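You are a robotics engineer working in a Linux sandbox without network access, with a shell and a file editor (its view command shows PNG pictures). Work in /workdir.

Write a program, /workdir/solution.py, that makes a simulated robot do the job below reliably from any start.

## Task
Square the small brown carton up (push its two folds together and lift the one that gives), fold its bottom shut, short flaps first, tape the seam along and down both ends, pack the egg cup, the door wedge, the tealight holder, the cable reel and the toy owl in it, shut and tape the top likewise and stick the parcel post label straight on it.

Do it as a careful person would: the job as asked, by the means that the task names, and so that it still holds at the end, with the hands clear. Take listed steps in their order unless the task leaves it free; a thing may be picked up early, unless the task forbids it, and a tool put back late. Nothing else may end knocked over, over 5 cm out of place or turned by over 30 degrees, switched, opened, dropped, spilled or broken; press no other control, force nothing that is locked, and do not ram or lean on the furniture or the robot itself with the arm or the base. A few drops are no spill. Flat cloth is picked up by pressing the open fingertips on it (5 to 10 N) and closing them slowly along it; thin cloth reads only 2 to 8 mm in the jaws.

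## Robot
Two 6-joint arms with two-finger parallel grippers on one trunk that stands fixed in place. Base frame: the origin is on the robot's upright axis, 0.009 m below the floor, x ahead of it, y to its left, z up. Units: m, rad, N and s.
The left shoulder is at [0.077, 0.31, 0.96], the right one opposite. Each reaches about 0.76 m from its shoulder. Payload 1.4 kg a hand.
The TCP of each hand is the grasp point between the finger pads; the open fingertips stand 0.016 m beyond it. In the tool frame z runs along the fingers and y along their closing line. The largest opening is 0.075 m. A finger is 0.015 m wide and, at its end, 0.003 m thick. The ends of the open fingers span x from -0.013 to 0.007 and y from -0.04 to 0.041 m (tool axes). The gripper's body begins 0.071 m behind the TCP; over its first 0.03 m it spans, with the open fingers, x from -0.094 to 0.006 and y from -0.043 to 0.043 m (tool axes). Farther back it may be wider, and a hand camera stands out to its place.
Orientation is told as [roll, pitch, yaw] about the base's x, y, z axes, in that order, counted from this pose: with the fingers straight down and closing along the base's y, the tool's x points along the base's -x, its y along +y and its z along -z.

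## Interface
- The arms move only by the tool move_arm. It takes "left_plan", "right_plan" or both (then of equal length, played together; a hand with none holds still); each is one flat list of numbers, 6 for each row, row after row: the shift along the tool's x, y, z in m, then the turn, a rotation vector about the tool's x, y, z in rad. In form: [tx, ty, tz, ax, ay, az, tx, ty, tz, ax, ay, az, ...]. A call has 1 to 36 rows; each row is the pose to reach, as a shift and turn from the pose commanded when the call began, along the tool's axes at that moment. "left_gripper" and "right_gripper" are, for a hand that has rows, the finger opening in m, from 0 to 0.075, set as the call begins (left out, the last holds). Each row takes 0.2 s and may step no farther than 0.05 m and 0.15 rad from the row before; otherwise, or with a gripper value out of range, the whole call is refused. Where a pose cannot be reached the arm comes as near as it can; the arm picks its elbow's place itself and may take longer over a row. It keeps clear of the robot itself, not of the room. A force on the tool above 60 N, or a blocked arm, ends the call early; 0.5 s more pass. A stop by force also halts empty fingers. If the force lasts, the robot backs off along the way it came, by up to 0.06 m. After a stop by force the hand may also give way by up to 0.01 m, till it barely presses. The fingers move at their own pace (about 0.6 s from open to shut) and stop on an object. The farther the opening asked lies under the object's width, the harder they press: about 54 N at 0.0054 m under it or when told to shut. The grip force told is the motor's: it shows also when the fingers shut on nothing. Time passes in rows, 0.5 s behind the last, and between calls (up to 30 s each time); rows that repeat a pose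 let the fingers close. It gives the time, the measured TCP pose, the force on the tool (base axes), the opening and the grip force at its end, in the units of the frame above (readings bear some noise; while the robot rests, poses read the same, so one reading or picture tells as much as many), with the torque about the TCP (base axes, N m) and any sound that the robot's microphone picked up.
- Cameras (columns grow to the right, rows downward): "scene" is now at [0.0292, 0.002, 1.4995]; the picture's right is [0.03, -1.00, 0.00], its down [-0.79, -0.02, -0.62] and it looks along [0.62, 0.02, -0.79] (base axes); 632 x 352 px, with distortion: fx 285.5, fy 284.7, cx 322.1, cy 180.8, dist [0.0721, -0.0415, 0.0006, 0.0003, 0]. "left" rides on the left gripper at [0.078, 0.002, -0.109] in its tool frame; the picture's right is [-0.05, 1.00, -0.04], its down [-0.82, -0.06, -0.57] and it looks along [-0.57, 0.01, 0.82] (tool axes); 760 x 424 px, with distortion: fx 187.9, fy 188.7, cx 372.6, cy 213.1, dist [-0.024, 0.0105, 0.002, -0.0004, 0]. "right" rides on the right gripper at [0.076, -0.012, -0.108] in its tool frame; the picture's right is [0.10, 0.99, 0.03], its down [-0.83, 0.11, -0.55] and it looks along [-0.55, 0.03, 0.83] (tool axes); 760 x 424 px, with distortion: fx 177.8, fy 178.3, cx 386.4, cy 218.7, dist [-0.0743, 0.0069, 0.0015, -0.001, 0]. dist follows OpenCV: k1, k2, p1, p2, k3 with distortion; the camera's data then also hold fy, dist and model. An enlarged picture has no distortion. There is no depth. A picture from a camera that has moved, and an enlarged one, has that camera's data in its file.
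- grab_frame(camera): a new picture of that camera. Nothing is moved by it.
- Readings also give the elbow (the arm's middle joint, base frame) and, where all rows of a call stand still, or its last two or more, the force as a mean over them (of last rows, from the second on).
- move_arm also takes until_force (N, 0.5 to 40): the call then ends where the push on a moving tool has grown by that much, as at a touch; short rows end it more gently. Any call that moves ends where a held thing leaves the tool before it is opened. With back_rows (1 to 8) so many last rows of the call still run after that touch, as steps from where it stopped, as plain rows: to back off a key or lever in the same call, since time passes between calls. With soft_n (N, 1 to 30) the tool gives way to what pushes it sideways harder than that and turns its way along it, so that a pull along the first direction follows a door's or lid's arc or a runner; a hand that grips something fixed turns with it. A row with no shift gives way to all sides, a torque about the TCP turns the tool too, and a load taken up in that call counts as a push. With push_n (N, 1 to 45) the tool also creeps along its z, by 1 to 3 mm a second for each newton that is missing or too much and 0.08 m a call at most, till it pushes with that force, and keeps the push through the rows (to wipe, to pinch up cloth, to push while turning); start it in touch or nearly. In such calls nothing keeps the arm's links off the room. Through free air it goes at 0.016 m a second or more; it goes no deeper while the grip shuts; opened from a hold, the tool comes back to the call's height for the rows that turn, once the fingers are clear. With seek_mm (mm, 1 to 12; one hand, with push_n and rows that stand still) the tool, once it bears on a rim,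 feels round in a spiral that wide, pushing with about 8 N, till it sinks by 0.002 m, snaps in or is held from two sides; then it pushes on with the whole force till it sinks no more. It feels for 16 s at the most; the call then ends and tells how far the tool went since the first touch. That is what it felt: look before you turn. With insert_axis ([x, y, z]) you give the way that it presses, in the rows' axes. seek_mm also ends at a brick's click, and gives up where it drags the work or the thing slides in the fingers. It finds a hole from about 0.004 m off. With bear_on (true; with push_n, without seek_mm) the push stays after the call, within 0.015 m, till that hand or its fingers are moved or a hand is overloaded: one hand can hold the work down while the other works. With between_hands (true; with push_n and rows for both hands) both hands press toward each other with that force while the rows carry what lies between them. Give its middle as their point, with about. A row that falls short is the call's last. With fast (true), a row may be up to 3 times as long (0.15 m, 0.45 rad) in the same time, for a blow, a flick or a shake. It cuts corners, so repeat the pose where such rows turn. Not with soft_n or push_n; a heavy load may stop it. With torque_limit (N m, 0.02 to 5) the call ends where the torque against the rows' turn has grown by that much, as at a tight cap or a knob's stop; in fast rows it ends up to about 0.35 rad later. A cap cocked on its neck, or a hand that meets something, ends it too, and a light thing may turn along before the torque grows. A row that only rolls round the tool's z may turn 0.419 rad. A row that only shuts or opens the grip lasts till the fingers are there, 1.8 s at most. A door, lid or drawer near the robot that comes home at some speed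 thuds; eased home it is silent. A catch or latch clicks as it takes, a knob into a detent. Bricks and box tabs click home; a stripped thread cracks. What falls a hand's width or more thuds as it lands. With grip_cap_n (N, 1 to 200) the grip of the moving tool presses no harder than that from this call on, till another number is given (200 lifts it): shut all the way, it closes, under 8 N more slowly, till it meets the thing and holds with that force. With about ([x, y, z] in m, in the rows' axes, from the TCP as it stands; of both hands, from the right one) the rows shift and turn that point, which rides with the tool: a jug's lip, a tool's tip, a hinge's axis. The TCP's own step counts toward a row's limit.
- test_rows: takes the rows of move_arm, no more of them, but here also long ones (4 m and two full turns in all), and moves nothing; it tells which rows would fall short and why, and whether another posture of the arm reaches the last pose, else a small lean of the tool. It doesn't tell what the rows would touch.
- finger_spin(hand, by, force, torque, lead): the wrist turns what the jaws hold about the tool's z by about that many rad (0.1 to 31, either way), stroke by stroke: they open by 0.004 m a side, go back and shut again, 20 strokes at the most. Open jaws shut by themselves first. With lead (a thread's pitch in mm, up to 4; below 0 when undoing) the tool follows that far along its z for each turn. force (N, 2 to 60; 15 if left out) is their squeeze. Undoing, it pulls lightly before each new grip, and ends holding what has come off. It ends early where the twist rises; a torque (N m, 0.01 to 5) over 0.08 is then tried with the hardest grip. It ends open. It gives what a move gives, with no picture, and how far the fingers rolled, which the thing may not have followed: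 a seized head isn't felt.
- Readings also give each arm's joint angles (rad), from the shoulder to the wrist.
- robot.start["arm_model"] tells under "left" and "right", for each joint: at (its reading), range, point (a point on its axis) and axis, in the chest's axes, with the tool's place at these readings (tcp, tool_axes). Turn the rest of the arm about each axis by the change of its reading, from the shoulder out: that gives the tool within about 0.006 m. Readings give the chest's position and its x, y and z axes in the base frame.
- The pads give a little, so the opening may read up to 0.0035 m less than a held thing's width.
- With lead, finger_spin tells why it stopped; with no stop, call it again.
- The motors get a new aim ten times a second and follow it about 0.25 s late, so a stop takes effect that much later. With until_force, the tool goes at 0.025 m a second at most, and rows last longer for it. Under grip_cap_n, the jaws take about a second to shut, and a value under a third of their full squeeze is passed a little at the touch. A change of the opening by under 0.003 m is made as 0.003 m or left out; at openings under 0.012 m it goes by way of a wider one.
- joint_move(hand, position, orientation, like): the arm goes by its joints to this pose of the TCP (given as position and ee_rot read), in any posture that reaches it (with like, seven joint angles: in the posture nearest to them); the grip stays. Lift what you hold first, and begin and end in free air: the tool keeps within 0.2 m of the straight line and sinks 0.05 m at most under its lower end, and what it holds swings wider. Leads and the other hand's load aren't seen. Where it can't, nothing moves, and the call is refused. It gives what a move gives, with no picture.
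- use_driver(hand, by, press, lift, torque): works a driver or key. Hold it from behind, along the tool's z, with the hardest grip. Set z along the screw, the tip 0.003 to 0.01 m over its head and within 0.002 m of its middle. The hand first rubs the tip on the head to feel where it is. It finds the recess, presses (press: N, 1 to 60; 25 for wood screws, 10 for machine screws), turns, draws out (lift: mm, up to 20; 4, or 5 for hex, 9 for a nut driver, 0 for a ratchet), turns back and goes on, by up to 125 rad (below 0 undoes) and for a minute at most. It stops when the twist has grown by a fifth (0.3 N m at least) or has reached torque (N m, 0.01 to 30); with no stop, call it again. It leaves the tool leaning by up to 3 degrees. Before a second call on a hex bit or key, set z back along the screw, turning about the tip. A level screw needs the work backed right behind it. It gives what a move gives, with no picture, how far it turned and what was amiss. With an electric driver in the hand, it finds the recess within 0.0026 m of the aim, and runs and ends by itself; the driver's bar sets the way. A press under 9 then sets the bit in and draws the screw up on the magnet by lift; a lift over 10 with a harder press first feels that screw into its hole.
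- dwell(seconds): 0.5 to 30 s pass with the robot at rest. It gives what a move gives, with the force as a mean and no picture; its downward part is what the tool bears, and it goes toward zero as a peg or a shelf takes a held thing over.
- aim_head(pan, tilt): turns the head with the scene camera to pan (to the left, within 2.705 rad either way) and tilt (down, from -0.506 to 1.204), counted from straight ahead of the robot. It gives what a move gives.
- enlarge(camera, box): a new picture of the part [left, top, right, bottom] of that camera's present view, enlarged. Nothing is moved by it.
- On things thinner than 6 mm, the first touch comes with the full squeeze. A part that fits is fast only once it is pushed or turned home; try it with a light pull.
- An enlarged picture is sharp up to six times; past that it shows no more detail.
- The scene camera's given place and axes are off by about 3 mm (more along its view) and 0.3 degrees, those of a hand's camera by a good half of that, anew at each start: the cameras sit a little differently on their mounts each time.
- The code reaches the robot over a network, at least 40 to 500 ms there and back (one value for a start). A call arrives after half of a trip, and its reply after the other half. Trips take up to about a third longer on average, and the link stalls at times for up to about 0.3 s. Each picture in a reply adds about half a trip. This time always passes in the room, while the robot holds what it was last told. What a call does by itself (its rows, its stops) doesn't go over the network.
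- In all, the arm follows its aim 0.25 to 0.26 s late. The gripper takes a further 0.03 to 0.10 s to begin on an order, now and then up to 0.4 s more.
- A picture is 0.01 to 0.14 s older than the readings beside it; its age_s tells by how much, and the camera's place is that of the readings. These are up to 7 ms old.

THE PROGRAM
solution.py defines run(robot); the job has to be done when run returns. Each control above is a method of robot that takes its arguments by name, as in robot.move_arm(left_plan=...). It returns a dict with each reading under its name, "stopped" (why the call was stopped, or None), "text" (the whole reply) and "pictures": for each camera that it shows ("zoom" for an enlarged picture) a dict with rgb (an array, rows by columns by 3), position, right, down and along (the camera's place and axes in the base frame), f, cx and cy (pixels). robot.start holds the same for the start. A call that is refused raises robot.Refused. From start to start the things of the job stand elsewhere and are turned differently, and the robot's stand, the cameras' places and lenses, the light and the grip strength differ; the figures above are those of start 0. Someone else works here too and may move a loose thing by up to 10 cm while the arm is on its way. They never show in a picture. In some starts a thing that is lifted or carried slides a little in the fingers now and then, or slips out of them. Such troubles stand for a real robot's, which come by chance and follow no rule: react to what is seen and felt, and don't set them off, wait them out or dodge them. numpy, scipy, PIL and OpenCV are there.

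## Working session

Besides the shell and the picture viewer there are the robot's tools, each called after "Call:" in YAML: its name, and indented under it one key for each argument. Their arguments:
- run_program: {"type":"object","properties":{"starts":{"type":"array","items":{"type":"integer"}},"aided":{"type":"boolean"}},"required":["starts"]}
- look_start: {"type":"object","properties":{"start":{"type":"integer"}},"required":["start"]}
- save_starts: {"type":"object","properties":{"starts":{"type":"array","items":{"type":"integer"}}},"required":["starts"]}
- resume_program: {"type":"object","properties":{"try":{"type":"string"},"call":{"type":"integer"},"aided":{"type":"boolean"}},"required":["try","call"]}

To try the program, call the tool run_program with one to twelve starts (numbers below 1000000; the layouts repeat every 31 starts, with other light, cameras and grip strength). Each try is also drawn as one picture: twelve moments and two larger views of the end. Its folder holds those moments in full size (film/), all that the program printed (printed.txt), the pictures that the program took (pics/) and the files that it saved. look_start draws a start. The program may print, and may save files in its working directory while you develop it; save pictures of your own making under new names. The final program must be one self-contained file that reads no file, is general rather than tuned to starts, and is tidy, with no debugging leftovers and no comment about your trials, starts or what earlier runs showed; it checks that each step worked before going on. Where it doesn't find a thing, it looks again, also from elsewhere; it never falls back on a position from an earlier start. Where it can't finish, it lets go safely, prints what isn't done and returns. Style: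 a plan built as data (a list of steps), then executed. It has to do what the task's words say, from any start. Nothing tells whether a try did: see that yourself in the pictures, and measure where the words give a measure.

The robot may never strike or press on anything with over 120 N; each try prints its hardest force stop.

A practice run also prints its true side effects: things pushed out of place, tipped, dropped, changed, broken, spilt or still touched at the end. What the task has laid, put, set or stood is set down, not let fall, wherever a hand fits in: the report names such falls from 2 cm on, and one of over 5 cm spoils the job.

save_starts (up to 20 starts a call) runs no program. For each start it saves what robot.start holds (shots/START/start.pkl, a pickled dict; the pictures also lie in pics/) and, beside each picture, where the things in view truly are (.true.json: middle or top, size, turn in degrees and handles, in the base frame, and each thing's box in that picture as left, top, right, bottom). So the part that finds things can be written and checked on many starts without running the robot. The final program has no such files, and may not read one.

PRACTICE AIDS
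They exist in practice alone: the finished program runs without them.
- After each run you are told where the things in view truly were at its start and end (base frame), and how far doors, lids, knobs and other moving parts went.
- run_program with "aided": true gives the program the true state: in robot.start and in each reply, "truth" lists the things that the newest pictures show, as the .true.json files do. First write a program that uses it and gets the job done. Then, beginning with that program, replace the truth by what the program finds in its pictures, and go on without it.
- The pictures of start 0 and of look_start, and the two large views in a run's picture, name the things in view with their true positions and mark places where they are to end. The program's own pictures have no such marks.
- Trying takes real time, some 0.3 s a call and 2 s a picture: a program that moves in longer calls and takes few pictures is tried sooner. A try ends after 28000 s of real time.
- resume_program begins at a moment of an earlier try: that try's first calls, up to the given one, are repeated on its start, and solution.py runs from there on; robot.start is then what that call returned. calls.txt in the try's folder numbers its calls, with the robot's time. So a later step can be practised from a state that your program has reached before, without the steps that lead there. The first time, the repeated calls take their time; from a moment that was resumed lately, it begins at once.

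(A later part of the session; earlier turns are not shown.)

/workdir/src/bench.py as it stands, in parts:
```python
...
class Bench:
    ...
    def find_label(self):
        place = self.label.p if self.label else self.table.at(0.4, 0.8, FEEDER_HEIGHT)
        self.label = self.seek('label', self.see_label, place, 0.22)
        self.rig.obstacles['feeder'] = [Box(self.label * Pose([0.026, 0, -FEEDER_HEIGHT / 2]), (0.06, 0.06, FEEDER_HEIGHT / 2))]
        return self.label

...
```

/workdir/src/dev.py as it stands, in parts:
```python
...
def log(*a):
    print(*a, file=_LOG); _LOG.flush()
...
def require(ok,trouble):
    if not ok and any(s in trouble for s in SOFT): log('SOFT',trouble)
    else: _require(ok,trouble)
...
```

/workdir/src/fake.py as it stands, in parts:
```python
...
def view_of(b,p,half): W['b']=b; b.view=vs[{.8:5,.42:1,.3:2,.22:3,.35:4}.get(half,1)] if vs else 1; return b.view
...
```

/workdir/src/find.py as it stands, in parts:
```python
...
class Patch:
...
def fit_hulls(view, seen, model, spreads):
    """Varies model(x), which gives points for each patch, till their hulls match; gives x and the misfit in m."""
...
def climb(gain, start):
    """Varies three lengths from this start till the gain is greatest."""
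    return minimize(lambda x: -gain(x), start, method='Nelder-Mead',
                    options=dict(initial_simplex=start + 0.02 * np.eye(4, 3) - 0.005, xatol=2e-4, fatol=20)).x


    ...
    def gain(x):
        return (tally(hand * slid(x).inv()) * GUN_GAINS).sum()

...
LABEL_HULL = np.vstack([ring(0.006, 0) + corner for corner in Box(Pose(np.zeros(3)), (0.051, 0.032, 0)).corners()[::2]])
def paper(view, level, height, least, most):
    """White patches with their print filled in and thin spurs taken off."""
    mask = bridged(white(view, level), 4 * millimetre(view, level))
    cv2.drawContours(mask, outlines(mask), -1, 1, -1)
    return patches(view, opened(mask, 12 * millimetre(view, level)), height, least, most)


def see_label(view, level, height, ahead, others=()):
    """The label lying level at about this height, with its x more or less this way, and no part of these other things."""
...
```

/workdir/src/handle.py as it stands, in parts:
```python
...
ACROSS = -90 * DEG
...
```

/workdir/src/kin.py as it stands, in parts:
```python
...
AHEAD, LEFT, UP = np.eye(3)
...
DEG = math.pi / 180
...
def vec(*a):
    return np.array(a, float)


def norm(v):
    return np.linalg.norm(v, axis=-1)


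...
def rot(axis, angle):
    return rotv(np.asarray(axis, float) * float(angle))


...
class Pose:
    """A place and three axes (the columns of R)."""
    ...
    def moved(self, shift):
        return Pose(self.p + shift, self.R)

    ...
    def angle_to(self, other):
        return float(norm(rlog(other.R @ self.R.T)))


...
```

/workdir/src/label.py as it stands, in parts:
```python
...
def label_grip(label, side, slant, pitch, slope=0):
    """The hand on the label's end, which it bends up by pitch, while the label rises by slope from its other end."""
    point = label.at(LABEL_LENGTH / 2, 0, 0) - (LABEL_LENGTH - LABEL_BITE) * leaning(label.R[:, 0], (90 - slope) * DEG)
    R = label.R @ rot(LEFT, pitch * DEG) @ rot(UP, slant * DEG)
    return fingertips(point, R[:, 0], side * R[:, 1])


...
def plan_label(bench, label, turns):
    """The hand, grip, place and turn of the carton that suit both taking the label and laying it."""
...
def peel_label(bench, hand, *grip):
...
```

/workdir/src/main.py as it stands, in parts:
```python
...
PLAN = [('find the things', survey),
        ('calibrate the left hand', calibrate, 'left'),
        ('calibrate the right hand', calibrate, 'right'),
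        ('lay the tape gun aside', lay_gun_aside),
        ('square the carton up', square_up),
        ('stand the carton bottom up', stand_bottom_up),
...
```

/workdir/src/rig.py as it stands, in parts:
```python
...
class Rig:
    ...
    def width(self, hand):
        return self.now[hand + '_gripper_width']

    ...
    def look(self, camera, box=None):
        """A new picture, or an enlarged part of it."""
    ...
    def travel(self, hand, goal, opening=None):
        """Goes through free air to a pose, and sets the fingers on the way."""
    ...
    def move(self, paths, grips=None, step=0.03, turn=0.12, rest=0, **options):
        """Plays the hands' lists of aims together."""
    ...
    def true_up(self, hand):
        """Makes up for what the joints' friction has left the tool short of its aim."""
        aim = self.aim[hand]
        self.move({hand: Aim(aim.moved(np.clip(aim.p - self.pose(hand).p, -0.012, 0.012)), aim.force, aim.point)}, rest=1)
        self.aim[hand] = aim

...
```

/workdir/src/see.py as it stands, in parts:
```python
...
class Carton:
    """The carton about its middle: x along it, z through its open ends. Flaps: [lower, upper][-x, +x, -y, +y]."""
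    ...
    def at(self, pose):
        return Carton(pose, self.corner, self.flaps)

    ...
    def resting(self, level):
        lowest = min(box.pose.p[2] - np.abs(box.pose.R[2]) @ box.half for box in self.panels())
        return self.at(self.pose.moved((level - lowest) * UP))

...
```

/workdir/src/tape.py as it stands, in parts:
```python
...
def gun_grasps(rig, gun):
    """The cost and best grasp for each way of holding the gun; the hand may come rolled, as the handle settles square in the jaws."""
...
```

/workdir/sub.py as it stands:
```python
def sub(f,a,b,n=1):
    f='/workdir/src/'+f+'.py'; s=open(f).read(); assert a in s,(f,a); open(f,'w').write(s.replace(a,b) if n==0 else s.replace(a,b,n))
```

```bash
cd /workdir && cat > tmp/e.py <<'E'
from sub import sub
sub('find','''def see_leaflet(view, level):''','''def see_label_shift(view, level, label):
    """How far from this pose a hand's camera sees the label."""
    fits = [fit_hulls(view, [patch], lambda x: [label.moved(x).at(LABEL_HULL)], np.full(3, 0.008))
            for patch in paper(view, level, label.p[2], 0.003, 0.016) if norm(patch.pose.p - label.p) < 0.05]
    shift, misfit = min(fits, key=lambda fit: fit[1], default=(0, 1))
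    log('label shift', np.round(label.R.T @ (shift + np.zeros(3)) * 1000), '%.4f' % misfit)  # DEV
    return shift if misfit < 0.003 and norm(shift) < 0.025 else np.zeros(3)


def see_leaflet(view, level):''')
sub('label','''    rig, label = bench.rig, bench.label * Pose(0.003 * bench.attempt * AHEAD)
    pose = label_grip(label, *grip)
    rig.travel(hand, pose.moved(-0.035 * label.R[:, 0]), 0.036)
    seen = bench.see_label() or bench.label
    require(norm(seen.p - bench.label.p) < 0.015, 'the label has been moved')
    rig.true_up(hand)
    rig.move({hand: pose}, step=0.01, rest=1)
''','''    rig, label = bench.rig, bench.label
    rig.travel(hand, label_grip(label, *grip).moved(0.03 * (UP - label.R[:, 0])), 0.036)
    require(norm((bench.see_label() or label).p - label.p) < 0.015, 'the label has been moved')
    label = label.moved(see_label_shift(rig.look(hand), bench.level, label))
    pose = label_grip(label, *grip)
    rig.move({hand: pose.moved(-0.03 * label.R[:, 0])}, step=0.01, rest=1)
    see_label_shift(rig.look(hand), bench.level, bench.label); log('at', np.round(label.R.T @ (rig.pose(hand).p - rig.aim[hand].p) * 1000))  # DEV
    rig.move({hand: pose.moved(-0.014 * label.R[:, 0])}, step=0.01, rest=1)
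    log('at', np.round(label.R.T @ (rig.pose(hand).p - rig.aim[hand].p) * 1000))  # DEV
    lag = np.clip(rig.aim[hand].p - rig.pose(hand).p, -0.012, 0.012)
    rig.move({hand: pose.moved(lag)}, step=0.01, rest=1)
    see_label_shift(rig.look(hand), bench.level, bench.label); log('at', np.round(label.R.T @ (rig.pose(hand).p - pose.p) * 1000))  # DEV
''')
sub('carry','''    require(norm(pose.p - planned.p) < 0.02 and pose.angle_to(planned) < 20 * DEG, 'the %s has been moved' % name)''',
'''    require(max(norm(pose.p - planned.p), 0.06 * pose.angle_to(planned)) < 0.02 + 0.008 * bench.attempt, 'the %s has been moved' % name)''')
sub('carry','0.5 * width < rig.width(hand) < 1.4 * width','0.5 * width < rig.width(hand) < width + 0.015')
sub('bench','self.gun, 1 - 0.1 * self.attempt)','self.gun, 1 - 0.1 * self.attempt * (view is self.view))')
sub('tape','gun_grasps(rig, bench.gun)[0].min() > 8:','gun_grasps(rig, bench.gun)[0].min() > 8 - 12 * rig.whim * rig.random.random():')
sub('find','''def climb(gain, start):
    """Varies three lengths from this start till the gain is greatest."""
    return minimize(lambda x: -gain(x), start, method='Nelder-Mead',
                    options=dict(initial_simplex=start + 0.02 * np.eye(4, 3) - 0.005, xatol=2e-4, fatol=20)).x
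''','''def climb(gain, x):
    """Varies three lengths till the gain is greatest, setting out to one side and then to the other."""
    for side in (1, -1):
        x = minimize(lambda x: -gain(x), x, method='Nelder-Mead',
                     options=dict(initial_simplex=x + side * (0.02 * np.eye(4, 3) - 0.005), xatol=4e-4, fatol=30)).x
    return x
''')
E
PYTHONPATH=. python3 tmp/e.py; cat > exp/lab.py <<'E'

def label_test(bench):
    rig=bench.rig; flat=bench.carton
    c=Carton(Pose([*bench.spot,bench.level+.05],rot(UP,ACROSS)),90*DEG,np.full((2,4),90*DEG)).resting(bench.level)
    bench.carton=c
    hand, grip, pitch, lay = plan_label(bench, bench.find_label(), [0])
    bench.carton=flat
    peel_label(bench,hand,*grip,pitch)
    rig.look(hand); bench.view_of(bench.label.p,.3)
    log('RESULT',np.round((vec(*rig.T['parcel post label']['centre'])+rig.bias-bench.label.p)*1000))
PLAN[3:]=[('label test',label_test)]
E
./mk FAILS=3 EXTRA=exp/lab.py; cat dry; timeout 300 ./dry 10 2>&1 | tail -12
```

```text
#!/bin/bash
# [LIM=steer limit CL=choice limit] dry [starts]: kinematic dry runs of solution.py; lists costly choices and failures
export OMP_NUM_THREADS=1 OPENBLAS_NUM_THREADS=1
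S=${@:-$(seq 0 30)}
echo $S | tr ' ' '\n' | xargs -P2 -I{} sh -c 'rm -f /workdir/tmp/fake{}/log.txt; python3 /workdir/src/fake.py {} 2>&1 | tail -4 | cut -c1-150 > /workdir/tmp/dry{}.txt'
python3 - $S <<'P'
import sys,re,os
for s in sys.argv[1:]:
    last=open(f'tmp/dry{s}.txt').read().strip().split('\n')[-1]; out=[]; step=''
    if 'no data' in last: continue
    for l in open(f'tmp/fake{s}/log.txt'):
        l=re.sub(r'np.float64|\| -?180.0 -?0.0','',l.strip()); l=re.sub(r'(\.\d\d)\d+',r'\1',l); l=re.sub(r' +',' ',l)
        m=re.match(r'choose (?!grip_for).*?\] ([\d.]+)|squaring.* ([\d.]+)$|label plan \(+([\d.]+)',l)
        if l.startswith('====='): step=' '.join(l.split()[1:5])
        elif m and float(m.group(m.lastindex))>float(os.environ.get('CL',1.5)): out.append(l.replace('choose ',''))
        elif l.startswith('steer') and float(l.split()[1])>float(os.environ.get('LIM',20)) or re.search('^XXXXX|Error|^SOFT',l): out.append(step+': '+l)
    print(last.split(' sim')[0] if not out and ' sim' in last else last,*[chr(10)+'  '+o[:150] for o in list(dict.fromkeys(out))[:6]])
P
10
```

```bash
cd /workdir && grep -av '^#\|^     ' tmp/fake10/log.txt | tail -12 | cut -c1-160; cat src/pack.py
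```

```text
===== calibrate the right hand attempt 0 call 35 t 52.5 cpu 1
viewing right 824 0.62
calib right [0. 0. 0. 0. 0. 0.] [0. 0. 0. 0. 0. 0.] 1.00
===== label test attempt 0 call 55 t 88.9 cpu 2
label plan (np.float64(0.5206842149413571), 'right', (1, 0), 20, (32, 180, -1, 0))
label shift [ -8. -16.  -8.] 0.0100
label shift [ -8. -18. -16.] 0.0102
at [ 0. -0.  0.]
at [-0. -0. -0.]
label shift [ -8. -16.  -8.] 0.0100
at [-0.  0.  0.]
RESULT [ 2. -1. -0.]
from tape import *  # LOCAL

# ---------------------------------------------------------------- packing

# Where each thing goes on the carton's floor; the tilt along the carton at which the hand fits in with it there;
# how high over its foot the fingertips can still hold it; the lean across the carton that keeps the wrist off the far flap.
SLOTS = {'egg cup': (0.005, -0.008, 0, 0.014, 5), 'door wedge': (0.053, 0.034, 30, 0.013, 9),
         'tealight holder': (-0.056, -0.031, 32, 0.008, -3), 'cable reel': (0.058, -0.031, 32, 0.012, -3),
         'toy owl': (-0.04, 0.038, 22, 0.011, 10)}


def gripping(item, yaw, tilt, roll=0, height=0.009, along=0.0):
    """The hand on a thing from above, tilted toward its camera's side, which faces this yaw in the thing's axes."""
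    side = item.pose.R @ heading(yaw * DEG)
    R = rot(side, roll * DEG) @ axes(leaning(-side, tilt * DEG), side)
    height = max(height - 0.015 * abs(R[2, 1]), 0.001 + abs(R[2, 1]) * (item.half[1] + 0.004))
    return Pose(item.pose.at(along, 0, height - 0.016 * R[2, 2] - item.half[2]), R)


def grip_yaws(bench, name, item):
    """The sides that a thing can be taken from, each with how little room the fingertips have there."""
    yaws, others = {}, [box for other, box in bench.items.items() if other != name]
    long = item.half[0] > 1.5 * item.half[1]
    for yaw in (-20, 0, 20, 160, 180, 200) if long else range(0, 360, 15):
        tips = item.pose.at(np.outer((-1, 1), (item.half[1] + 0.014) * heading((yaw + 90) * DEG)))
        gaps = [np.maximum(box.distance(tips), norm((tips - box.pose.p)[:, :2]) - box.half[0]).min() for box in others]
        gaps.append(abs((bench.tray.half - np.abs(bench.tray.pose.local(tips)))[:, :2].min()) if bench.tray.distance(item.pose.p) > 0.03
                    else max(0, (bench.tray.half - np.abs(bench.tray.pose.local(tips)))[:, :2].min()))
        yaws[yaw] = min(shortfall(min(gaps), 0.012), 2) + (0.3 if long and yaw % 180 else 0)
    return yaws, others


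def grip_for_packing(bench, name, item):
    """The right hand's best side for a thing, at the tilt that it is packed with, and its cost."""
    tilt, (yaws, others) = SLOTS[name][2], grip_yaws(bench, name, item)
    return choose(bench.rig, 'right', {(yaw, tilt): cost for yaw, cost in yaws.items()},
                  lambda *o: [gripping(item, *o), gripping(item, *o).moved(0.07 * UP)], 0.075, [others] * 2, ('table', 'tray', 'arm', *ITEMS))


def take_item(bench, hand, name, *grip):
    take_up(bench, hand, name, lambda hand=None: bench.find_item(name, hand), lambda item: gripping(item, *grip),
            2 * bench.items[name].half[1], 14)


def pass_over(bench, name):
    """The left hand sets a thing down where the right one reaches it."""
    rig, item = bench.rig, bench.items[name]
    yaws, others = grip_yaws(bench, name, item)
    spot = bench.free_spot(bench.packing_spot + (0.01, 0.22), 0.07, 0.06, [name])
    hold = SLOTS[name][3], item.half[1] - item.half[0]

    def set_down(turn):
        return Box(level_pose(*spot, bench.level + item.half[2], turn * DEG), item.half)

    def best(options, pose):
        return choose(rig, 'left', options, lambda *o: [pose(*o), pose(*o).moved(0.07 * UP)], 0.075,
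                      [others + rig.obstacles['table'] + [bench.tray]] * 2, ('table', 'tray', 'arm', *ITEMS))[0]

    grip = best({(yaw, tilt, roll, *hold): abs(tilt - 15) / 100 + abs(roll) / 30 + yaws[yaw]
                 for yaw in yaws for tilt in range(-20, 56, 6) for roll in range(-40, 41, 10)}, lambda *o: gripping(item, *o))
    turn, = best({(turn - grip[0],): grip_for_packing(bench, name, set_down(turn))[1] for turn in range(45, 256, 15)},
                 lambda turn: gripping(set_down(turn), *grip))
    take_item(bench, 'left', name, *grip)
    lay_down(bench, 'left', gripping(set_down(turn), *grip))
    rig.park()


def way_in(bench, pose):
    """Poses that lead down to this one in the carton, keeping the hand off its flaps as far as there is room."""
    rig, carton = bench.rig, bench.carton
    middles, radii = rig.balls('right', rig.arm['right'].inverse([pose])[0][0])
    local, inner = carton.pose.local(middles), vec(Carton.LENGTH, Carton.WIDTH) / 2
    way = []
    for lift, margins in ((0.2, (.03, .03)), (0.16, (.03, .03)), (0.125, (.02, .03)), (0.09, (.02, .02)), (0.06, (.02, .01))):
        low = local[:, 2] - radii + min(lift, 0.16) < Carton.HEIGHT / 2 + Carton.FLAP + 0.02
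        least = margins - inner - (local[low, :2] - radii[low, None]).min(0)
        most = inner - margins - (local[low, :2] + radii[low, None]).max(0)
        shift = np.where(least < most, np.clip(0, least, most), (least + most) / 2)
        way.append(pose.moved(carton.pose.R @ np.r_[shift, lift]))
    return way + [pose.moved(0.045 * UP), pose.moved(-0.003 * UP)]


def put_in(bench, name):
    rig, carton, half = bench.rig, bench.carton, bench.items[name].half
    x, y, tilt, _, lean = SLOTS[name]
    slot = Box(Pose(np.r_[carton.pose.at(x, y, 0)[:2], bench.level + 0.008 + half[2]], carton.lid().R), half)
    way = way_in(bench, gripping(slot, 180 * (x > 0), tilt).turned(carton.pose.R[:, 0], lean * DEG))
    rig.travel('right', way[0])
    bench.confirm_carton()
    bench.confirm_load('right')
    gone = way[:1]
    try:
        for pose in way[1:]:
            rig.move({'right': pose}, step=0.012, rest=1)
            state(bench, np.round((rig.pose('right').p - pose.p) * 1000))  # DEV
            require(rig.pose('right').p[2] < pose.p[2] + 0.018, 'the hand has caught on the carton')
            gone.append(pose)
        rig.grip('right', min(0.075, rig.width('right') + 0.012))
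        bench.let_go('right', way[-1])
    finally:
        rig.move({'right': gone[::-1]}, step=0.015)


def is_packed(bench, name):
    """Whether the right hand's camera sees the thing in the carton."""
    carton = bench.carton
    floor = carton.pose.at([(x, y, -0.02) for x in (-0.07, 0, 0.07) for y in (-0.04, 0.04)])
    view = bench.hand_view('right', floor, UP, carton.panels())
    bench.rig.park()
    colour = DEEP_YELLOW if ITEMS[name][0] is YELLOW else ITEMS[name][0]
    found = patches(view, opened(coloured(view, bench.level, colour), 3), floor[0, 2], 0.0003, 0.008)
    log('packed?', name, [(np.round(carton.pose.local(p.pose.p)[:2], 3), round(p.area, 4)) for p in found], true_item(bench, name))  # DEV
    return any(np.all(np.abs(carton.pose.local(patch.pose.p)[:2]) < (0.115, 0.08)) for patch in found)


def pack(bench, name):
    if not bench.attempt or see_item(bench.overview(), bench.level, name, bench.floor) or not is_packed(bench, name):
        set_carton(bench, bench.packing_spot, ACROSS, 0.035)
        bench.rig.park()
        grip, cost = grip_for_packing(bench, name, bench.find_item(name))
        if cost > 0.6:
            pass_over(bench, name)
            grip, cost = grip_for_packing(bench, name, bench.find_item(name))
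        bench.find_carton()
        take_item(bench, 'right', name, *grip)
        put_in(bench, name)
        require(is_packed(bench, name), 'the %s is not to be seen in the carton' % name)
    del bench.items[name]
    bench.rig.obstacles.pop(name, None)
    bench.find_carton()
```

Call:
run_program:
  starts: [10,27,28,29,30,0,5,12,22,24,25,13]
  aided: true

```text
start 10: the program ran to its end; ended at 137 s after 74 calls; force stops 0; side effects: order label is still touched; picture: runs/069_start10/film.png
truly, at the start (base frame, m): small brown carton middle [0.395, -0.265, 0.738], turned -105.0 degrees; egg cup middle [0.377, 0.096, 0.759], turned 172.0 degrees; small brown carton inside top [0.352, -0.254, 0.814], turned -105.0 degrees; door wedge middle [0.533, 0.141, 0.756], turned 92.0 degrees; tealight holder middle [0.451, 0.164, 0.755], turned -132.0 degrees; cable reel middle [0.442, 0.072, 0.752], turned 114.0 degrees; toy owl middle [0.388, 0.149, 0.76], turned -179.0 degrees; parcel post label middle [0.674, -0.197, 0.811], turned -82.0 degrees; small brown carton left bottom flap middle [0.322, -0.21, 0.744], turned to 0.0 degrees (shut 90.0, open 0.0); small brown carton front bottom flap middle [0.309, -0.243, 0.738], turned to 0.0 degrees (shut 90.0, open 0.0); small brown carton left wall middle [0.404, -0.231, 0.744], turned to 2.0 degrees (shut 90.0, open 0.0); small brown carton back bottom flap middle [0.271, -0.388, 0.747], turned to 0.0 degrees (shut 90.0, open 0.0); small brown carton back wall middle [0.357, -0.41, 0.747], turned to 178.0 degrees (shut 90.0, open 0.0); small brown carton left top flap middle [0.486, -0.253, 0.744], turned to 0.0 degrees (shut 90.0, open 0.0); small brown carton front top flap middle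 [0.481, -0.288, 0.738], turned to 0.0 degrees (shut 90.0, open 0.0); small brown carton back top flap middle [0.443, -0.433, 0.747], turned to 0.0 degrees (shut 90.0, open 0.0)
truly, at the end (base frame, m): small brown carton inside top [0.352, -0.254, 0.814], turned -105.0 degrees; door wedge middle [0.533, 0.141, 0.756], turned 92.0 degrees; cable reel middle [0.442, 0.072, 0.752], turned 114.0 degrees; parcel post label middle [0.697, -0.196, 0.887], turned -82.0 degrees; label feeder middle [0.7, -0.193, 0.773], turned -82.0 degrees; small brown carton left top flap middle [0.486, -0.253, 0.744], turned to 0.0 degrees (shut 90.0, open 0.0); small brown carton front top flap middle [0.481, -0.288, 0.738], turned to 0.0 degrees (shut 90.0, open 0.0); small brown carton left wall middle [0.404, -0.231, 0.744], turned to 2.0 degrees (shut 90.0, open 0.0); small brown carton back top flap middle [0.443, -0.433, 0.747], turned to 0.0 degrees (shut 90.0, open 0.0); teal t-shirt middle [0.864, 0.04, 0.768], its own corners (two of the hem, then the upper outer ends) [[0.785, 0.044, 0.737], [0.858, 0.045, 0.737], [0.902, -0.063, 0.737], [0.818, 0.122, 0.737]], the middle of its top edge [0.945, 0.008, 0.741], 21% lying open; small brown carton left bottom flap middle [0.322, -0.21, 0.744], turned to 0.0 degrees (shut 90.0, open 0.0); small brown carton front bottom flap middle [0.309, -0.243, 0.738], turned to 0.0 degrees (shut 90.0, open 0.0); small brown carton back wall middle [0.357, -0.41, 0.747], turned to 178.0 degrees (shut 90.0, open 0.0); order tray middle [0.455, 0.113, 0.743], turned 90.0 degrees; carton leaflet middle [0.849, -0.55, 0.868], turned -91.0 degrees; small brown carton back bottom flap middle [0.271, -0.388, 0.747], turned to 0.0 degrees (shut 90.0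, open 0.0)
truly, parts that move: small brown carton left bottom flap turns from 90 (shut) to 0 (open) degrees: 0 at the start, 0 to 0 on the way, 0 at the end; small brown carton front bottom flap turns from 90 (shut) to 0 (open) degrees: 0 at the start, 0 to 0 on the way, 0 at the end; small brown carton left wall turns from 90 (shut) to 0 (open) degrees: 2 at the start, 2 to 2 on the way, 2 at the end; small brown carton back bottom flap turns from 90 (shut) to 0 (open) degrees: 0 at the start, 0 to 0 on the way, 0 at the end; small brown carton back wall turns from 90 (shut) to 0 (open) degrees: 178 at the start, 178 to 178 on the way, 178 at the end; small brown carton left top flap turns from 90 (shut) to 0 (open) degrees: 0 at the start, 0 to 0 on the way, 0 at the end; small brown carton front top flap turns from 90 (shut) to 0 (open) degrees: 0 at the start, 0 to 0 on the way, 0 at the end; small brown carton back top flap turns from 90 (shut) to 0 (open) degrees: 0 at the start, 0 to 0 on the way, 0 at the end
The parcel is packed, taped and labelled.

start 27: the program ran to its end; ended at 128 s after 74 calls; force stops 0; side effects: order label is still touched; picture: runs/069_start27/film.png
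truly, at the start (base frame, m): small brown carton middle [0.435, -0.118, 0.738], turned -90.0 degrees; egg cup middle [0.447, 0.188, 0.76], turned 20.0 degrees; small brown carton inside top [0.391, -0.118, 0.814], turned -90.0 degrees; door wedge middle [0.608, 0.197, 0.756], turned 66.0 degrees; tealight holder middle [0.543, 0.119, 0.755], turned 110.0 degrees; cable reel middle [0.543, 0.202, 0.752], turned 62.0 degrees; toy owl middle [0.461, 0.125, 0.76], turned -75.0 degrees; parcel post label middle [0.652, -0.018, 0.811], turned -83.0 degrees; small brown carton left bottom flap middle [0.351, -0.083, 0.744], turned to 0.0 degrees (shut 90.0, open 0.0); small brown carton front bottom flap middle [0.347, -0.118, 0.738], turned to 0.0 degrees (shut 90.0, open 0.0); small brown carton left wall middle [0.436, -0.083, 0.744], turned to 2.0 degrees (shut 90.0, open 0.0); small brown carton back bottom flap middle [0.345, -0.268, 0.747], turned to 0.0 degrees (shut 90.0, open 0.0); small brown carton back wall middle [0.434, -0.268, 0.747], turned to 178.0 degrees (shut 90.0, open 0.0); small brown carton left top flap middle [0.521, -0.084, 0.744], turned to 0.0 degrees (shut 90.0, open 0.0); small brown carton front top flap middle [0.524, -0.119, 0.738], turned to 0.0 degrees (shut 90.0, open 0.0); small brown carton back top flap middle [0.523, -0.269, 0.747], turned to 0.0 degrees (shut 90.0, open 0.0)
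truly, at the end (base frame, m): egg cup middle [0.447, 0.188, 0.76], turned 20.0 degrees; door wedge middle [0.608, 0.197, 0.756], turned 66.0 degrees; tealight holder middle [0.543, 0.119, 0.755], turned 110.0 degrees; cable reel middle [0.543, 0.202, 0.752], turned 62.0 degrees; toy owl middle [0.461, 0.125, 0.76], turned -75.0 degrees; parcel post label middle [0.682, -0.018, 0.91], turned -83.0 degrees; label feeder middle [0.678, -0.015, 0.773], turned -83.0 degrees; small brown carton left top flap middle [0.521, -0.084, 0.744], turned to 0.0 degrees (shut 90.0, open 0.0); small brown carton front top flap middle [0.524, -0.119, 0.738], turned to 0.0 degrees (shut 90.0, open 0.0); small brown carton left wall middle [0.436, -0.083, 0.744], turned to 2.0 degrees (shut 90.0, open 0.0); order tray middle [0.543, 0.164, 0.744], turned 104.0 degrees; small brown carton back top flap middle [0.523, -0.269, 0.747], turned to 0.0 degrees (shut 90.0, open 0.0); small brown carton left bottom flap middle [0.351, -0.083, 0.744], turned to 0.0 degrees (shut 90.0, open 0.0); small brown carton front bottom flap middle [0.347, -0.118, 0.738], turned to 0.0 degrees (shut 90.0, open 0.0); teal t-shirt middle [0.807, 0.232, 0.768], its own corners (two of the hem, then the upper outer ends) [[0.729, 0.217, 0.737], [0.8, 0.235, 0.737], [0.868, 0.14, 0.737], [0.743, 0.301, 0.737]], the middle of its top edge [0.893, 0.22, 0.741], 21% lying open; small brown carton back wall middle [0.434, -0.268, 0.747], turned to 178.0 degrees (shut 90.0, open 0.0)
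truly, parts that move: small brown carton left bottom flap turns from 90 (shut) to 0 (open) degrees: 0 at the start, 0 to 0 on the way, 0 at the end; small brown carton front bottom flap turns from 90 (shut) to 0 (open) degrees: 0 at the start, 0 to 0 on the way, 0 at the end; small brown carton left wall turns from 90 (shut) to 0 (open) degrees: 2 at the start, 2 to 2 on the way, 2 at the end; small brown carton back bottom flap turns from 90 (shut) to 0 (open) degrees: 0 at the start, 0 to 0 on the way, 0 at the end; small brown carton back wall turns from 90 (shut) to 0 (open) degrees: 178 at the start, 178 to 178 on the way, 178 at the end; small brown carton left top flap turns from 90 (shut) to 0 (open) degrees: 0 at the start, 0 to 0 on the way, 0 at the end; small brown carton front top flap turns from 90 (shut) to 0 (open) degrees: 0 at the start, 0 to 0 on the way, 0 at the end; small brown carton back top flap turns from 90 (shut) to 0 (open) degrees: 0 at the start, 0 to 0 on the way, 0 at the end
The parcel is packed, taped and labelled.

start 28: the program ran to its end; ended at 138 s after 77 calls; force stops 0; side effects: order label is still touched; picture: runs/069_start28/film.png
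truly, at the start (base frame, m): small brown carton middle [0.423, -0.161, 0.751], turned -94.0 degrees; egg cup middle [0.494, 0.279, 0.774], turned -18.0 degrees; small brown carton inside top [0.379, -0.158, 0.827], turned -94.0 degrees; door wedge middle [0.466, 0.145, 0.769], turned 161.0 degrees; tealight holder middle [0.457, 0.222, 0.769], turned 97.0 degrees; cable reel middle [0.551, 0.193, 0.766], turned -161.0 degrees; toy owl middle [0.55, 0.287, 0.773], turned 104.0 degrees; parcel post label middle [0.65, -0.051, 0.824], turned -89.0 degrees; small brown carton left bottom flap middle [0.341, -0.12, 0.757], turned to 0.0 degrees (shut 90.0, open 0.0); small brown carton front bottom flap middle [0.334, -0.155, 0.751], turned to 0.0 degrees (shut 90.0, open 0.0); small brown carton left wall middle [0.426, -0.126, 0.757], turned to 2.0 degrees (shut 90.0, open 0.0); small brown carton left top flap middle [0.51, -0.133, 0.757], turned to 0.0 degrees (shut 90.0, open 0.0); small brown carton back bottom flap middle [0.324, -0.305, 0.76], turned to 0.0 degrees (shut 90.0, open 0.0); small brown carton front top flap middle [0.512, -0.168, 0.751], turned to 0.0 degrees (shut 90.0, open 0.0); small brown carton back wall middle [0.412, -0.311, 0.76], turned to 178.0 degrees (shut 90.0, open 0.0); small brown carton back top flap middle [0.501, -0.317, 0.76], turned to 0.0 degrees (shut 90.0, open 0.0)
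truly, at the end (base frame, m): egg cup middle [0.494, 0.279, 0.774], turned -18.0 degrees; door wedge middle [0.466, 0.145, 0.769], turned 161.0 degrees; tealight holder middle [0.457, 0.222, 0.769], turned 97.0 degrees; cable reel middle [0.551, 0.193, 0.766], turned -161.0 degrees; toy owl middle [0.55, 0.287, 0.773], turned 104.0 degrees; parcel post label middle [0.678, -0.049, 0.917], turned -89.0 degrees; label feeder middle [0.676, -0.05, 0.786], turned -89.0 degrees; small brown carton left top flap middle [0.51, -0.133, 0.757], turned to 0.0 degrees (shut 90.0, open 0.0); small brown carton front top flap middle [0.512, -0.168, 0.751], turned to 0.0 degrees (shut 90.0, open 0.0); small brown carton left wall middle [0.426, -0.126, 0.757], turned to 2.0 degrees (shut 90.0, open 0.0); order tray middle [0.504, 0.215, 0.757], turned -17.0 degrees; teal t-shirt middle [0.828, 0.183, 0.781], its own corners (two of the hem, then the upper outer ends) [[0.749, 0.176, 0.75], [0.821, 0.186, 0.75], [0.88, 0.085, 0.75], [0.772, 0.258, 0.75]], the middle of its top edge [0.913, 0.162, 0.754], 21% lying open; small brown carton left bottom flap middle [0.341, -0.12, 0.757], turned to 0.0 degrees (shut 90.0, open 0.0); small brown carton back top flap middle [0.501, -0.317, 0.76], turned to 0.0 degrees (shut 90.0, open 0.0); small brown carton front bottom flap middle [0.334, -0.155, 0.751], turned to 0.0 degrees (shut 90.0, open 0.0); small brown carton right bottom flap middle [0.325, -0.34, 0.753], turned to -0.0 degrees (shut 90.0, open 0.0)
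truly, parts that move: small brown carton left bottom flap turns from 90 (shut) to 0 (open) degrees: 0 at the start, 0 to 0 on the way, 0 at the end; small brown carton front bottom flap turns from 90 (shut) to 0 (open) degrees: 0 at the start, 0 to 0 on the way, 0 at the end; small brown carton left wall turns from 90 (shut) to 0 (open) degrees: 2 at the start, 2 to 2 on the way, 2 at the end; small brown carton left top flap turns from 90 (shut) to 0 (open) degrees: 0 at the start, 0 to 0 on the way, 0 at the end; small brown carton back bottom flap turns from 90 (shut) to 0 (open) degrees: 0 at the start, 0 to 0 on the way, 0 at the end; small brown carton front top flap turns from 90 (shut) to 0 (open) degrees: 0 at the start, 0 to 0 on the way, 0 at the end; small brown carton back wall turns from 90 (shut) to 0 (open) degrees: 178 at the start, 178 to 178 on the way, 178 at the end; small brown carton back top flap turns from 90 (shut) to 0 (open) degrees: 0 at the start, 0 to 0 on the way, 0 at the end
The parcel is packed, taped and labelled.

start 29: the program ran to its end; ended at 130 s after 74 calls; force stops 0; side effects: order label is still touched; picture: runs/069_start29/film.png
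truly, at the start (base frame, m): small brown carton middle [0.419, -0.26, 0.733], turned -90.0 degrees; egg cup middle [0.476, -0.035, 0.758], turned -42.0 degrees; small brown carton inside top [0.374, -0.26, 0.81], turned -90.0 degrees; door wedge middle [0.589, 0.042, 0.751], turned -61.0 degrees; tealight holder middle [0.511, 0.079, 0.75], turned -79.0 degrees; cable reel middle [0.539, 0.008, 0.747], turned 138.0 degrees; toy owl middle [0.458, 0.041, 0.754], turned -49.0 degrees; parcel post label middle [0.644, -0.213, 0.806], turned -94.0 degrees; small brown carton left bottom flap middle [0.334, -0.225, 0.739], turned to 0.0 degrees (shut 90.0, open 0.0); small brown carton front bottom flap middle [0.33, -0.26, 0.733], turned to 0.0 degrees (shut 90.0, open 0.0); small brown carton left wall middle [0.419, -0.225, 0.739], turned to 2.0 degrees (shut 90.0, open 0.0); small brown carton back bottom flap middle [0.329, -0.41, 0.742], turned to 0.0 degrees (shut 90.0, open 0.0); small brown carton back wall middle [0.418, -0.41, 0.742], turned to 178.0 degrees (shut 90.0, open 0.0); small brown carton left top flap middle [0.504, -0.225, 0.739], turned to 0.0 degrees (shut 90.0, open 0.0); small brown carton front top flap middle [0.508, -0.26, 0.733], turned to 0.0 degrees (shut 90.0, open 0.0); small brown carton back top flap middle [0.507, -0.41, 0.742], turned to 0.0 degrees (shut 90.0, open 0.0)
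truly, at the end (base frame, m): small brown carton middle [0.419, -0.26, 0.733], turned -90.0 degrees; egg cup middle [0.476, -0.035, 0.758], turned -42.0 degrees; small brown carton inside top [0.374, -0.26, 0.81], turned -90.0 degrees; door wedge middle [0.589, 0.042, 0.751], turned -61.0 degrees; cable reel middle [0.539, 0.008, 0.747], turned 138.0 degrees; toy owl middle [0.458, 0.041, 0.754], turned -49.0 degrees; parcel post label middle [0.666, -0.216, 0.882], turned -95.0 degrees; label feeder middle [0.67, -0.215, 0.769], turned -94.0 degrees; small brown carton left top flap middle [0.504, -0.225, 0.739], turned to 0.0 degrees (shut 90.0, open 0.0); small brown carton front top flap middle [0.508, -0.26, 0.733], turned to 0.0 degrees (shut 90.0, open 0.0); small brown carton left wall middle [0.419, -0.225, 0.739], turned to 2.0 degrees (shut 90.0, open 0.0); small brown carton back top flap middle [0.507, -0.41, 0.742], turned to 0.0 degrees (shut 90.0, open 0.0); small brown carton back wall middle [0.418, -0.41, 0.742], turned to 178.0 degrees (shut 90.0, open 0.0); order tray middle [0.522, 0.042, 0.739], turned 106.0 degrees; small brown carton left bottom flap middle [0.334, -0.225, 0.739], turned to 0.0 degrees (shut 90.0, open 0.0); small brown carton front bottom flap middle [0.33, -0.26, 0.733], turned to 0.0 degrees (shut 90.0, open 0.0)
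truly, parts that move: small brown carton left bottom flap turns from 90 (shut) to 0 (open) degrees: 0 at the start, 0 to 0 on the way, 0 at the end; small brown carton front bottom flap turns from 90 (shut) to 0 (open) degrees: 0 at the start, 0 to 0 on the way, 0 at the end; small brown carton left wall turns from 90 (shut) to 0 (open) degrees: 2 at the start, 2 to 2 on the way, 2 at the end; small brown carton back bottom flap turns from 90 (shut) to 0 (open) degrees: 0 at the start, 0 to 0 on the way, 0 at the end; small brown carton back wall turns from 90 (shut) to 0 (open) degrees: 178 at the start, 178 to 178 on the way, 178 at the end; small brown carton left top flap turns from 90 (shut) to 0 (open) degrees: 0 at the start, 0 to 0 on the way, 0 at the end; small brown carton front top flap turns from 90 (shut) to 0 (open) degrees: 0 at the start, 0 to 0 on the way, 0 at the end; small brown carton back top flap turns from 90 (shut) to 0 (open) degrees: 0 at the start, 0 to 0 on the way, 0 at the end
The parcel is packed, taped and labelled.

start 30: the program ran to its end; ended at 126 s after 74 calls; force stops 0; side effects: order label is still touched; picture: runs/069_start30/film.png
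truly, at the start (base frame, m): small brown carton middle [0.461, -0.049, 0.742], turned -92.0 degrees; egg cup middle [0.553, 0.235, 0.765], turned 95.0 degrees; small brown carton inside top [0.416, -0.047, 0.818], turned -92.0 degrees; door wedge middle [0.646, 0.319, 0.761], turned 136.0 degrees; tealight holder middle [0.558, 0.305, 0.76], turned 80.0 degrees; cable reel middle [0.612, 0.268, 0.756], turned -44.0 degrees; toy owl middle [0.495, 0.26, 0.763], turned -51.0 degrees; parcel post label middle [0.695, 0.044, 0.815], turned -86.0 degrees; small brown carton front bottom flap middle [0.372, -0.046, 0.742], turned to 0.0 degrees (shut 90.0, open 0.0); small brown carton left bottom flap middle [0.377, -0.011, 0.748], turned to 0.0 degrees (shut 90.0, open 0.0); small brown carton back bottom flap middle [0.366, -0.195, 0.751], turned to 0.0 degrees (shut 90.0, open 0.0); small brown carton left wall middle [0.462, -0.014, 0.748], turned to 2.0 degrees (shut 90.0, open 0.0); order tray middle [0.586, 0.286, 0.748], turned 127.0 degrees; small brown carton back wall middle [0.455, -0.199, 0.751], turned to 178.0 degrees (shut 90.0, open 0.0); small brown carton left top flap middle [0.547, -0.017, 0.748], turned to 0.0 degrees (shut 90.0, open 0.0); small brown carton front top flap middle [0.549, -0.052, 0.742], turned to 0.0 degrees (shut 90.0, open 0.0)
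truly, at the end (base frame, m): egg cup middle [0.553, 0.235, 0.765], turned 95.0 degrees; door wedge middle [0.646, 0.319, 0.761], turned 136.0 degrees; tealight holder middle [0.558, 0.305, 0.76], turned 80.0 degrees; cable reel middle [0.612, 0.268, 0.756], turned -44.0 degrees; parcel post label middle [0.726, 0.044, 0.911], turned -86.0 degrees; label feeder middle [0.721, 0.046, 0.777], turned -86.0 degrees; small brown carton left top flap middle [0.547, -0.017, 0.748], turned to 0.0 degrees (shut 90.0, open 0.0); small brown carton front top flap middle [0.549, -0.052, 0.742], turned to 0.0 degrees (shut 90.0, open 0.0); small brown carton back top flap middle [0.544, -0.202, 0.751], turned to 0.0 degrees (shut 90.0, open 0.0); order tray middle [0.586, 0.286, 0.748], turned 127.0 degrees; small brown carton right top flap middle [0.539, -0.237, 0.744], turned to -0.0 degrees (shut 90.0, open 0.0); small brown carton back wall middle [0.455, -0.199, 0.751], turned to 178.0 degrees (shut 90.0, open 0.0); teal t-shirt middle [0.865, 0.284, 0.772], its own corners (two of the hem, then the upper outer ends) [[0.786, 0.275, 0.741], [0.857, 0.288, 0.741], [0.92, 0.189, 0.741], [0.805, 0.358, 0.741]], the middle of its top edge [0.949, 0.267, 0.745], 21% lying open; small brown carton right wall middle [0.454, -0.234, 0.744], turned to 2.0 degrees (shut 90.0, open 0.0); carton leaflet middle [0.921, -0.272, 0.873], turned -86.0 degrees; small brown carton back bottom flap middle [0.366, -0.195, 0.751], turned to 0.0 degrees (shut 90.0, open 0.0)
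truly, parts that move: small brown carton front bottom flap turns from 90 (shut) to 0 (open) degrees: 0 at the start, 0 to 0 on the way, 0 at the end; small brown carton left bottom flap turns from 90 (shut) to 0 (open) degrees: 0 at the start, 0 to 0 on the way, 0 at the end; small brown carton back bottom flap turns from 90 (shut) to 0 (open) degrees: 0 at the start, 0 to 0 on the way, 0 at the end; small brown carton left wall turns from 90 (shut) to 0 (open) degrees: 2 at the start, 2 to 2 on the way, 2 at the end; small brown carton back wall turns from 90 (shut) to 0 (open) degrees: 178 at the start, 178 to 178 on the way, 178 at the end; small brown carton left top flap turns from 90 (shut) to 0 (open) degrees: 0 at the start, 0 to 0 on the way, 0 at the end; small brown carton front top flap turns from 90 (shut) to 0 (open) degrees: 0 at the start, 0 to 0 on the way, 0 at the end; small brown carton back top flap turns from 90 (shut) to 0 (open) degrees: 0 at the start, 0 to 0 on the way, 0 at the end
The parcel is packed, taped and labelled.

start 0: the program ran to its end; ended at 134 s after 75 calls; force stops 0; side effects: order label is still touched; picture: runs/069_start0/film.png
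truly, at the start (base frame, m): small brown carton middle [0.521, -0.143, 0.751], turned -82.0 degrees; egg cup middle [0.568, 0.104, 0.775], turned 25.0 degrees; small brown carton inside top [0.477, -0.149, 0.827], turned -82.0 degrees; door wedge middle [0.442, 0.177, 0.767], turned 55.0 degrees; tealight holder middle [0.473, 0.108, 0.767], turned -14.0 degrees; cable reel middle [0.508, 0.167, 0.765], turned -167.0 degrees; toy owl middle [0.519, 0.07, 0.772], turned 157.0 degrees; parcel post label middle [0.753, -0.106, 0.824], turned -77.0 degrees; small brown carton left bottom flap middle [0.432, -0.12, 0.757], turned to 0.0 degrees (shut 90.0, open 0.0); small brown carton front bottom flap middle [0.433, -0.155, 0.751], turned to 0.0 degrees (shut 90.0, open 0.0); small brown carton back bottom flap middle [0.453, -0.303, 0.76], turned to 0.0 degrees (shut 90.0, open 0.0); small brown carton left wall middle [0.516, -0.108, 0.757], turned to 2.0 degrees (shut 90.0, open 0.0); small brown carton back wall middle [0.541, -0.291, 0.76], turned to 178.0 degrees (shut 90.0, open 0.0); small brown carton left top flap middle [0.601, -0.097, 0.757], turned to 0.0 degrees (shut 90.0, open 0.0); small brown carton front top flap middle [0.609, -0.131, 0.751], turned to 0.0 degrees (shut 90.0, open 0.0); small brown carton back top flap middle [0.629, -0.279, 0.76], turned to 0.0 degrees (shut 90.0, open 0.0)
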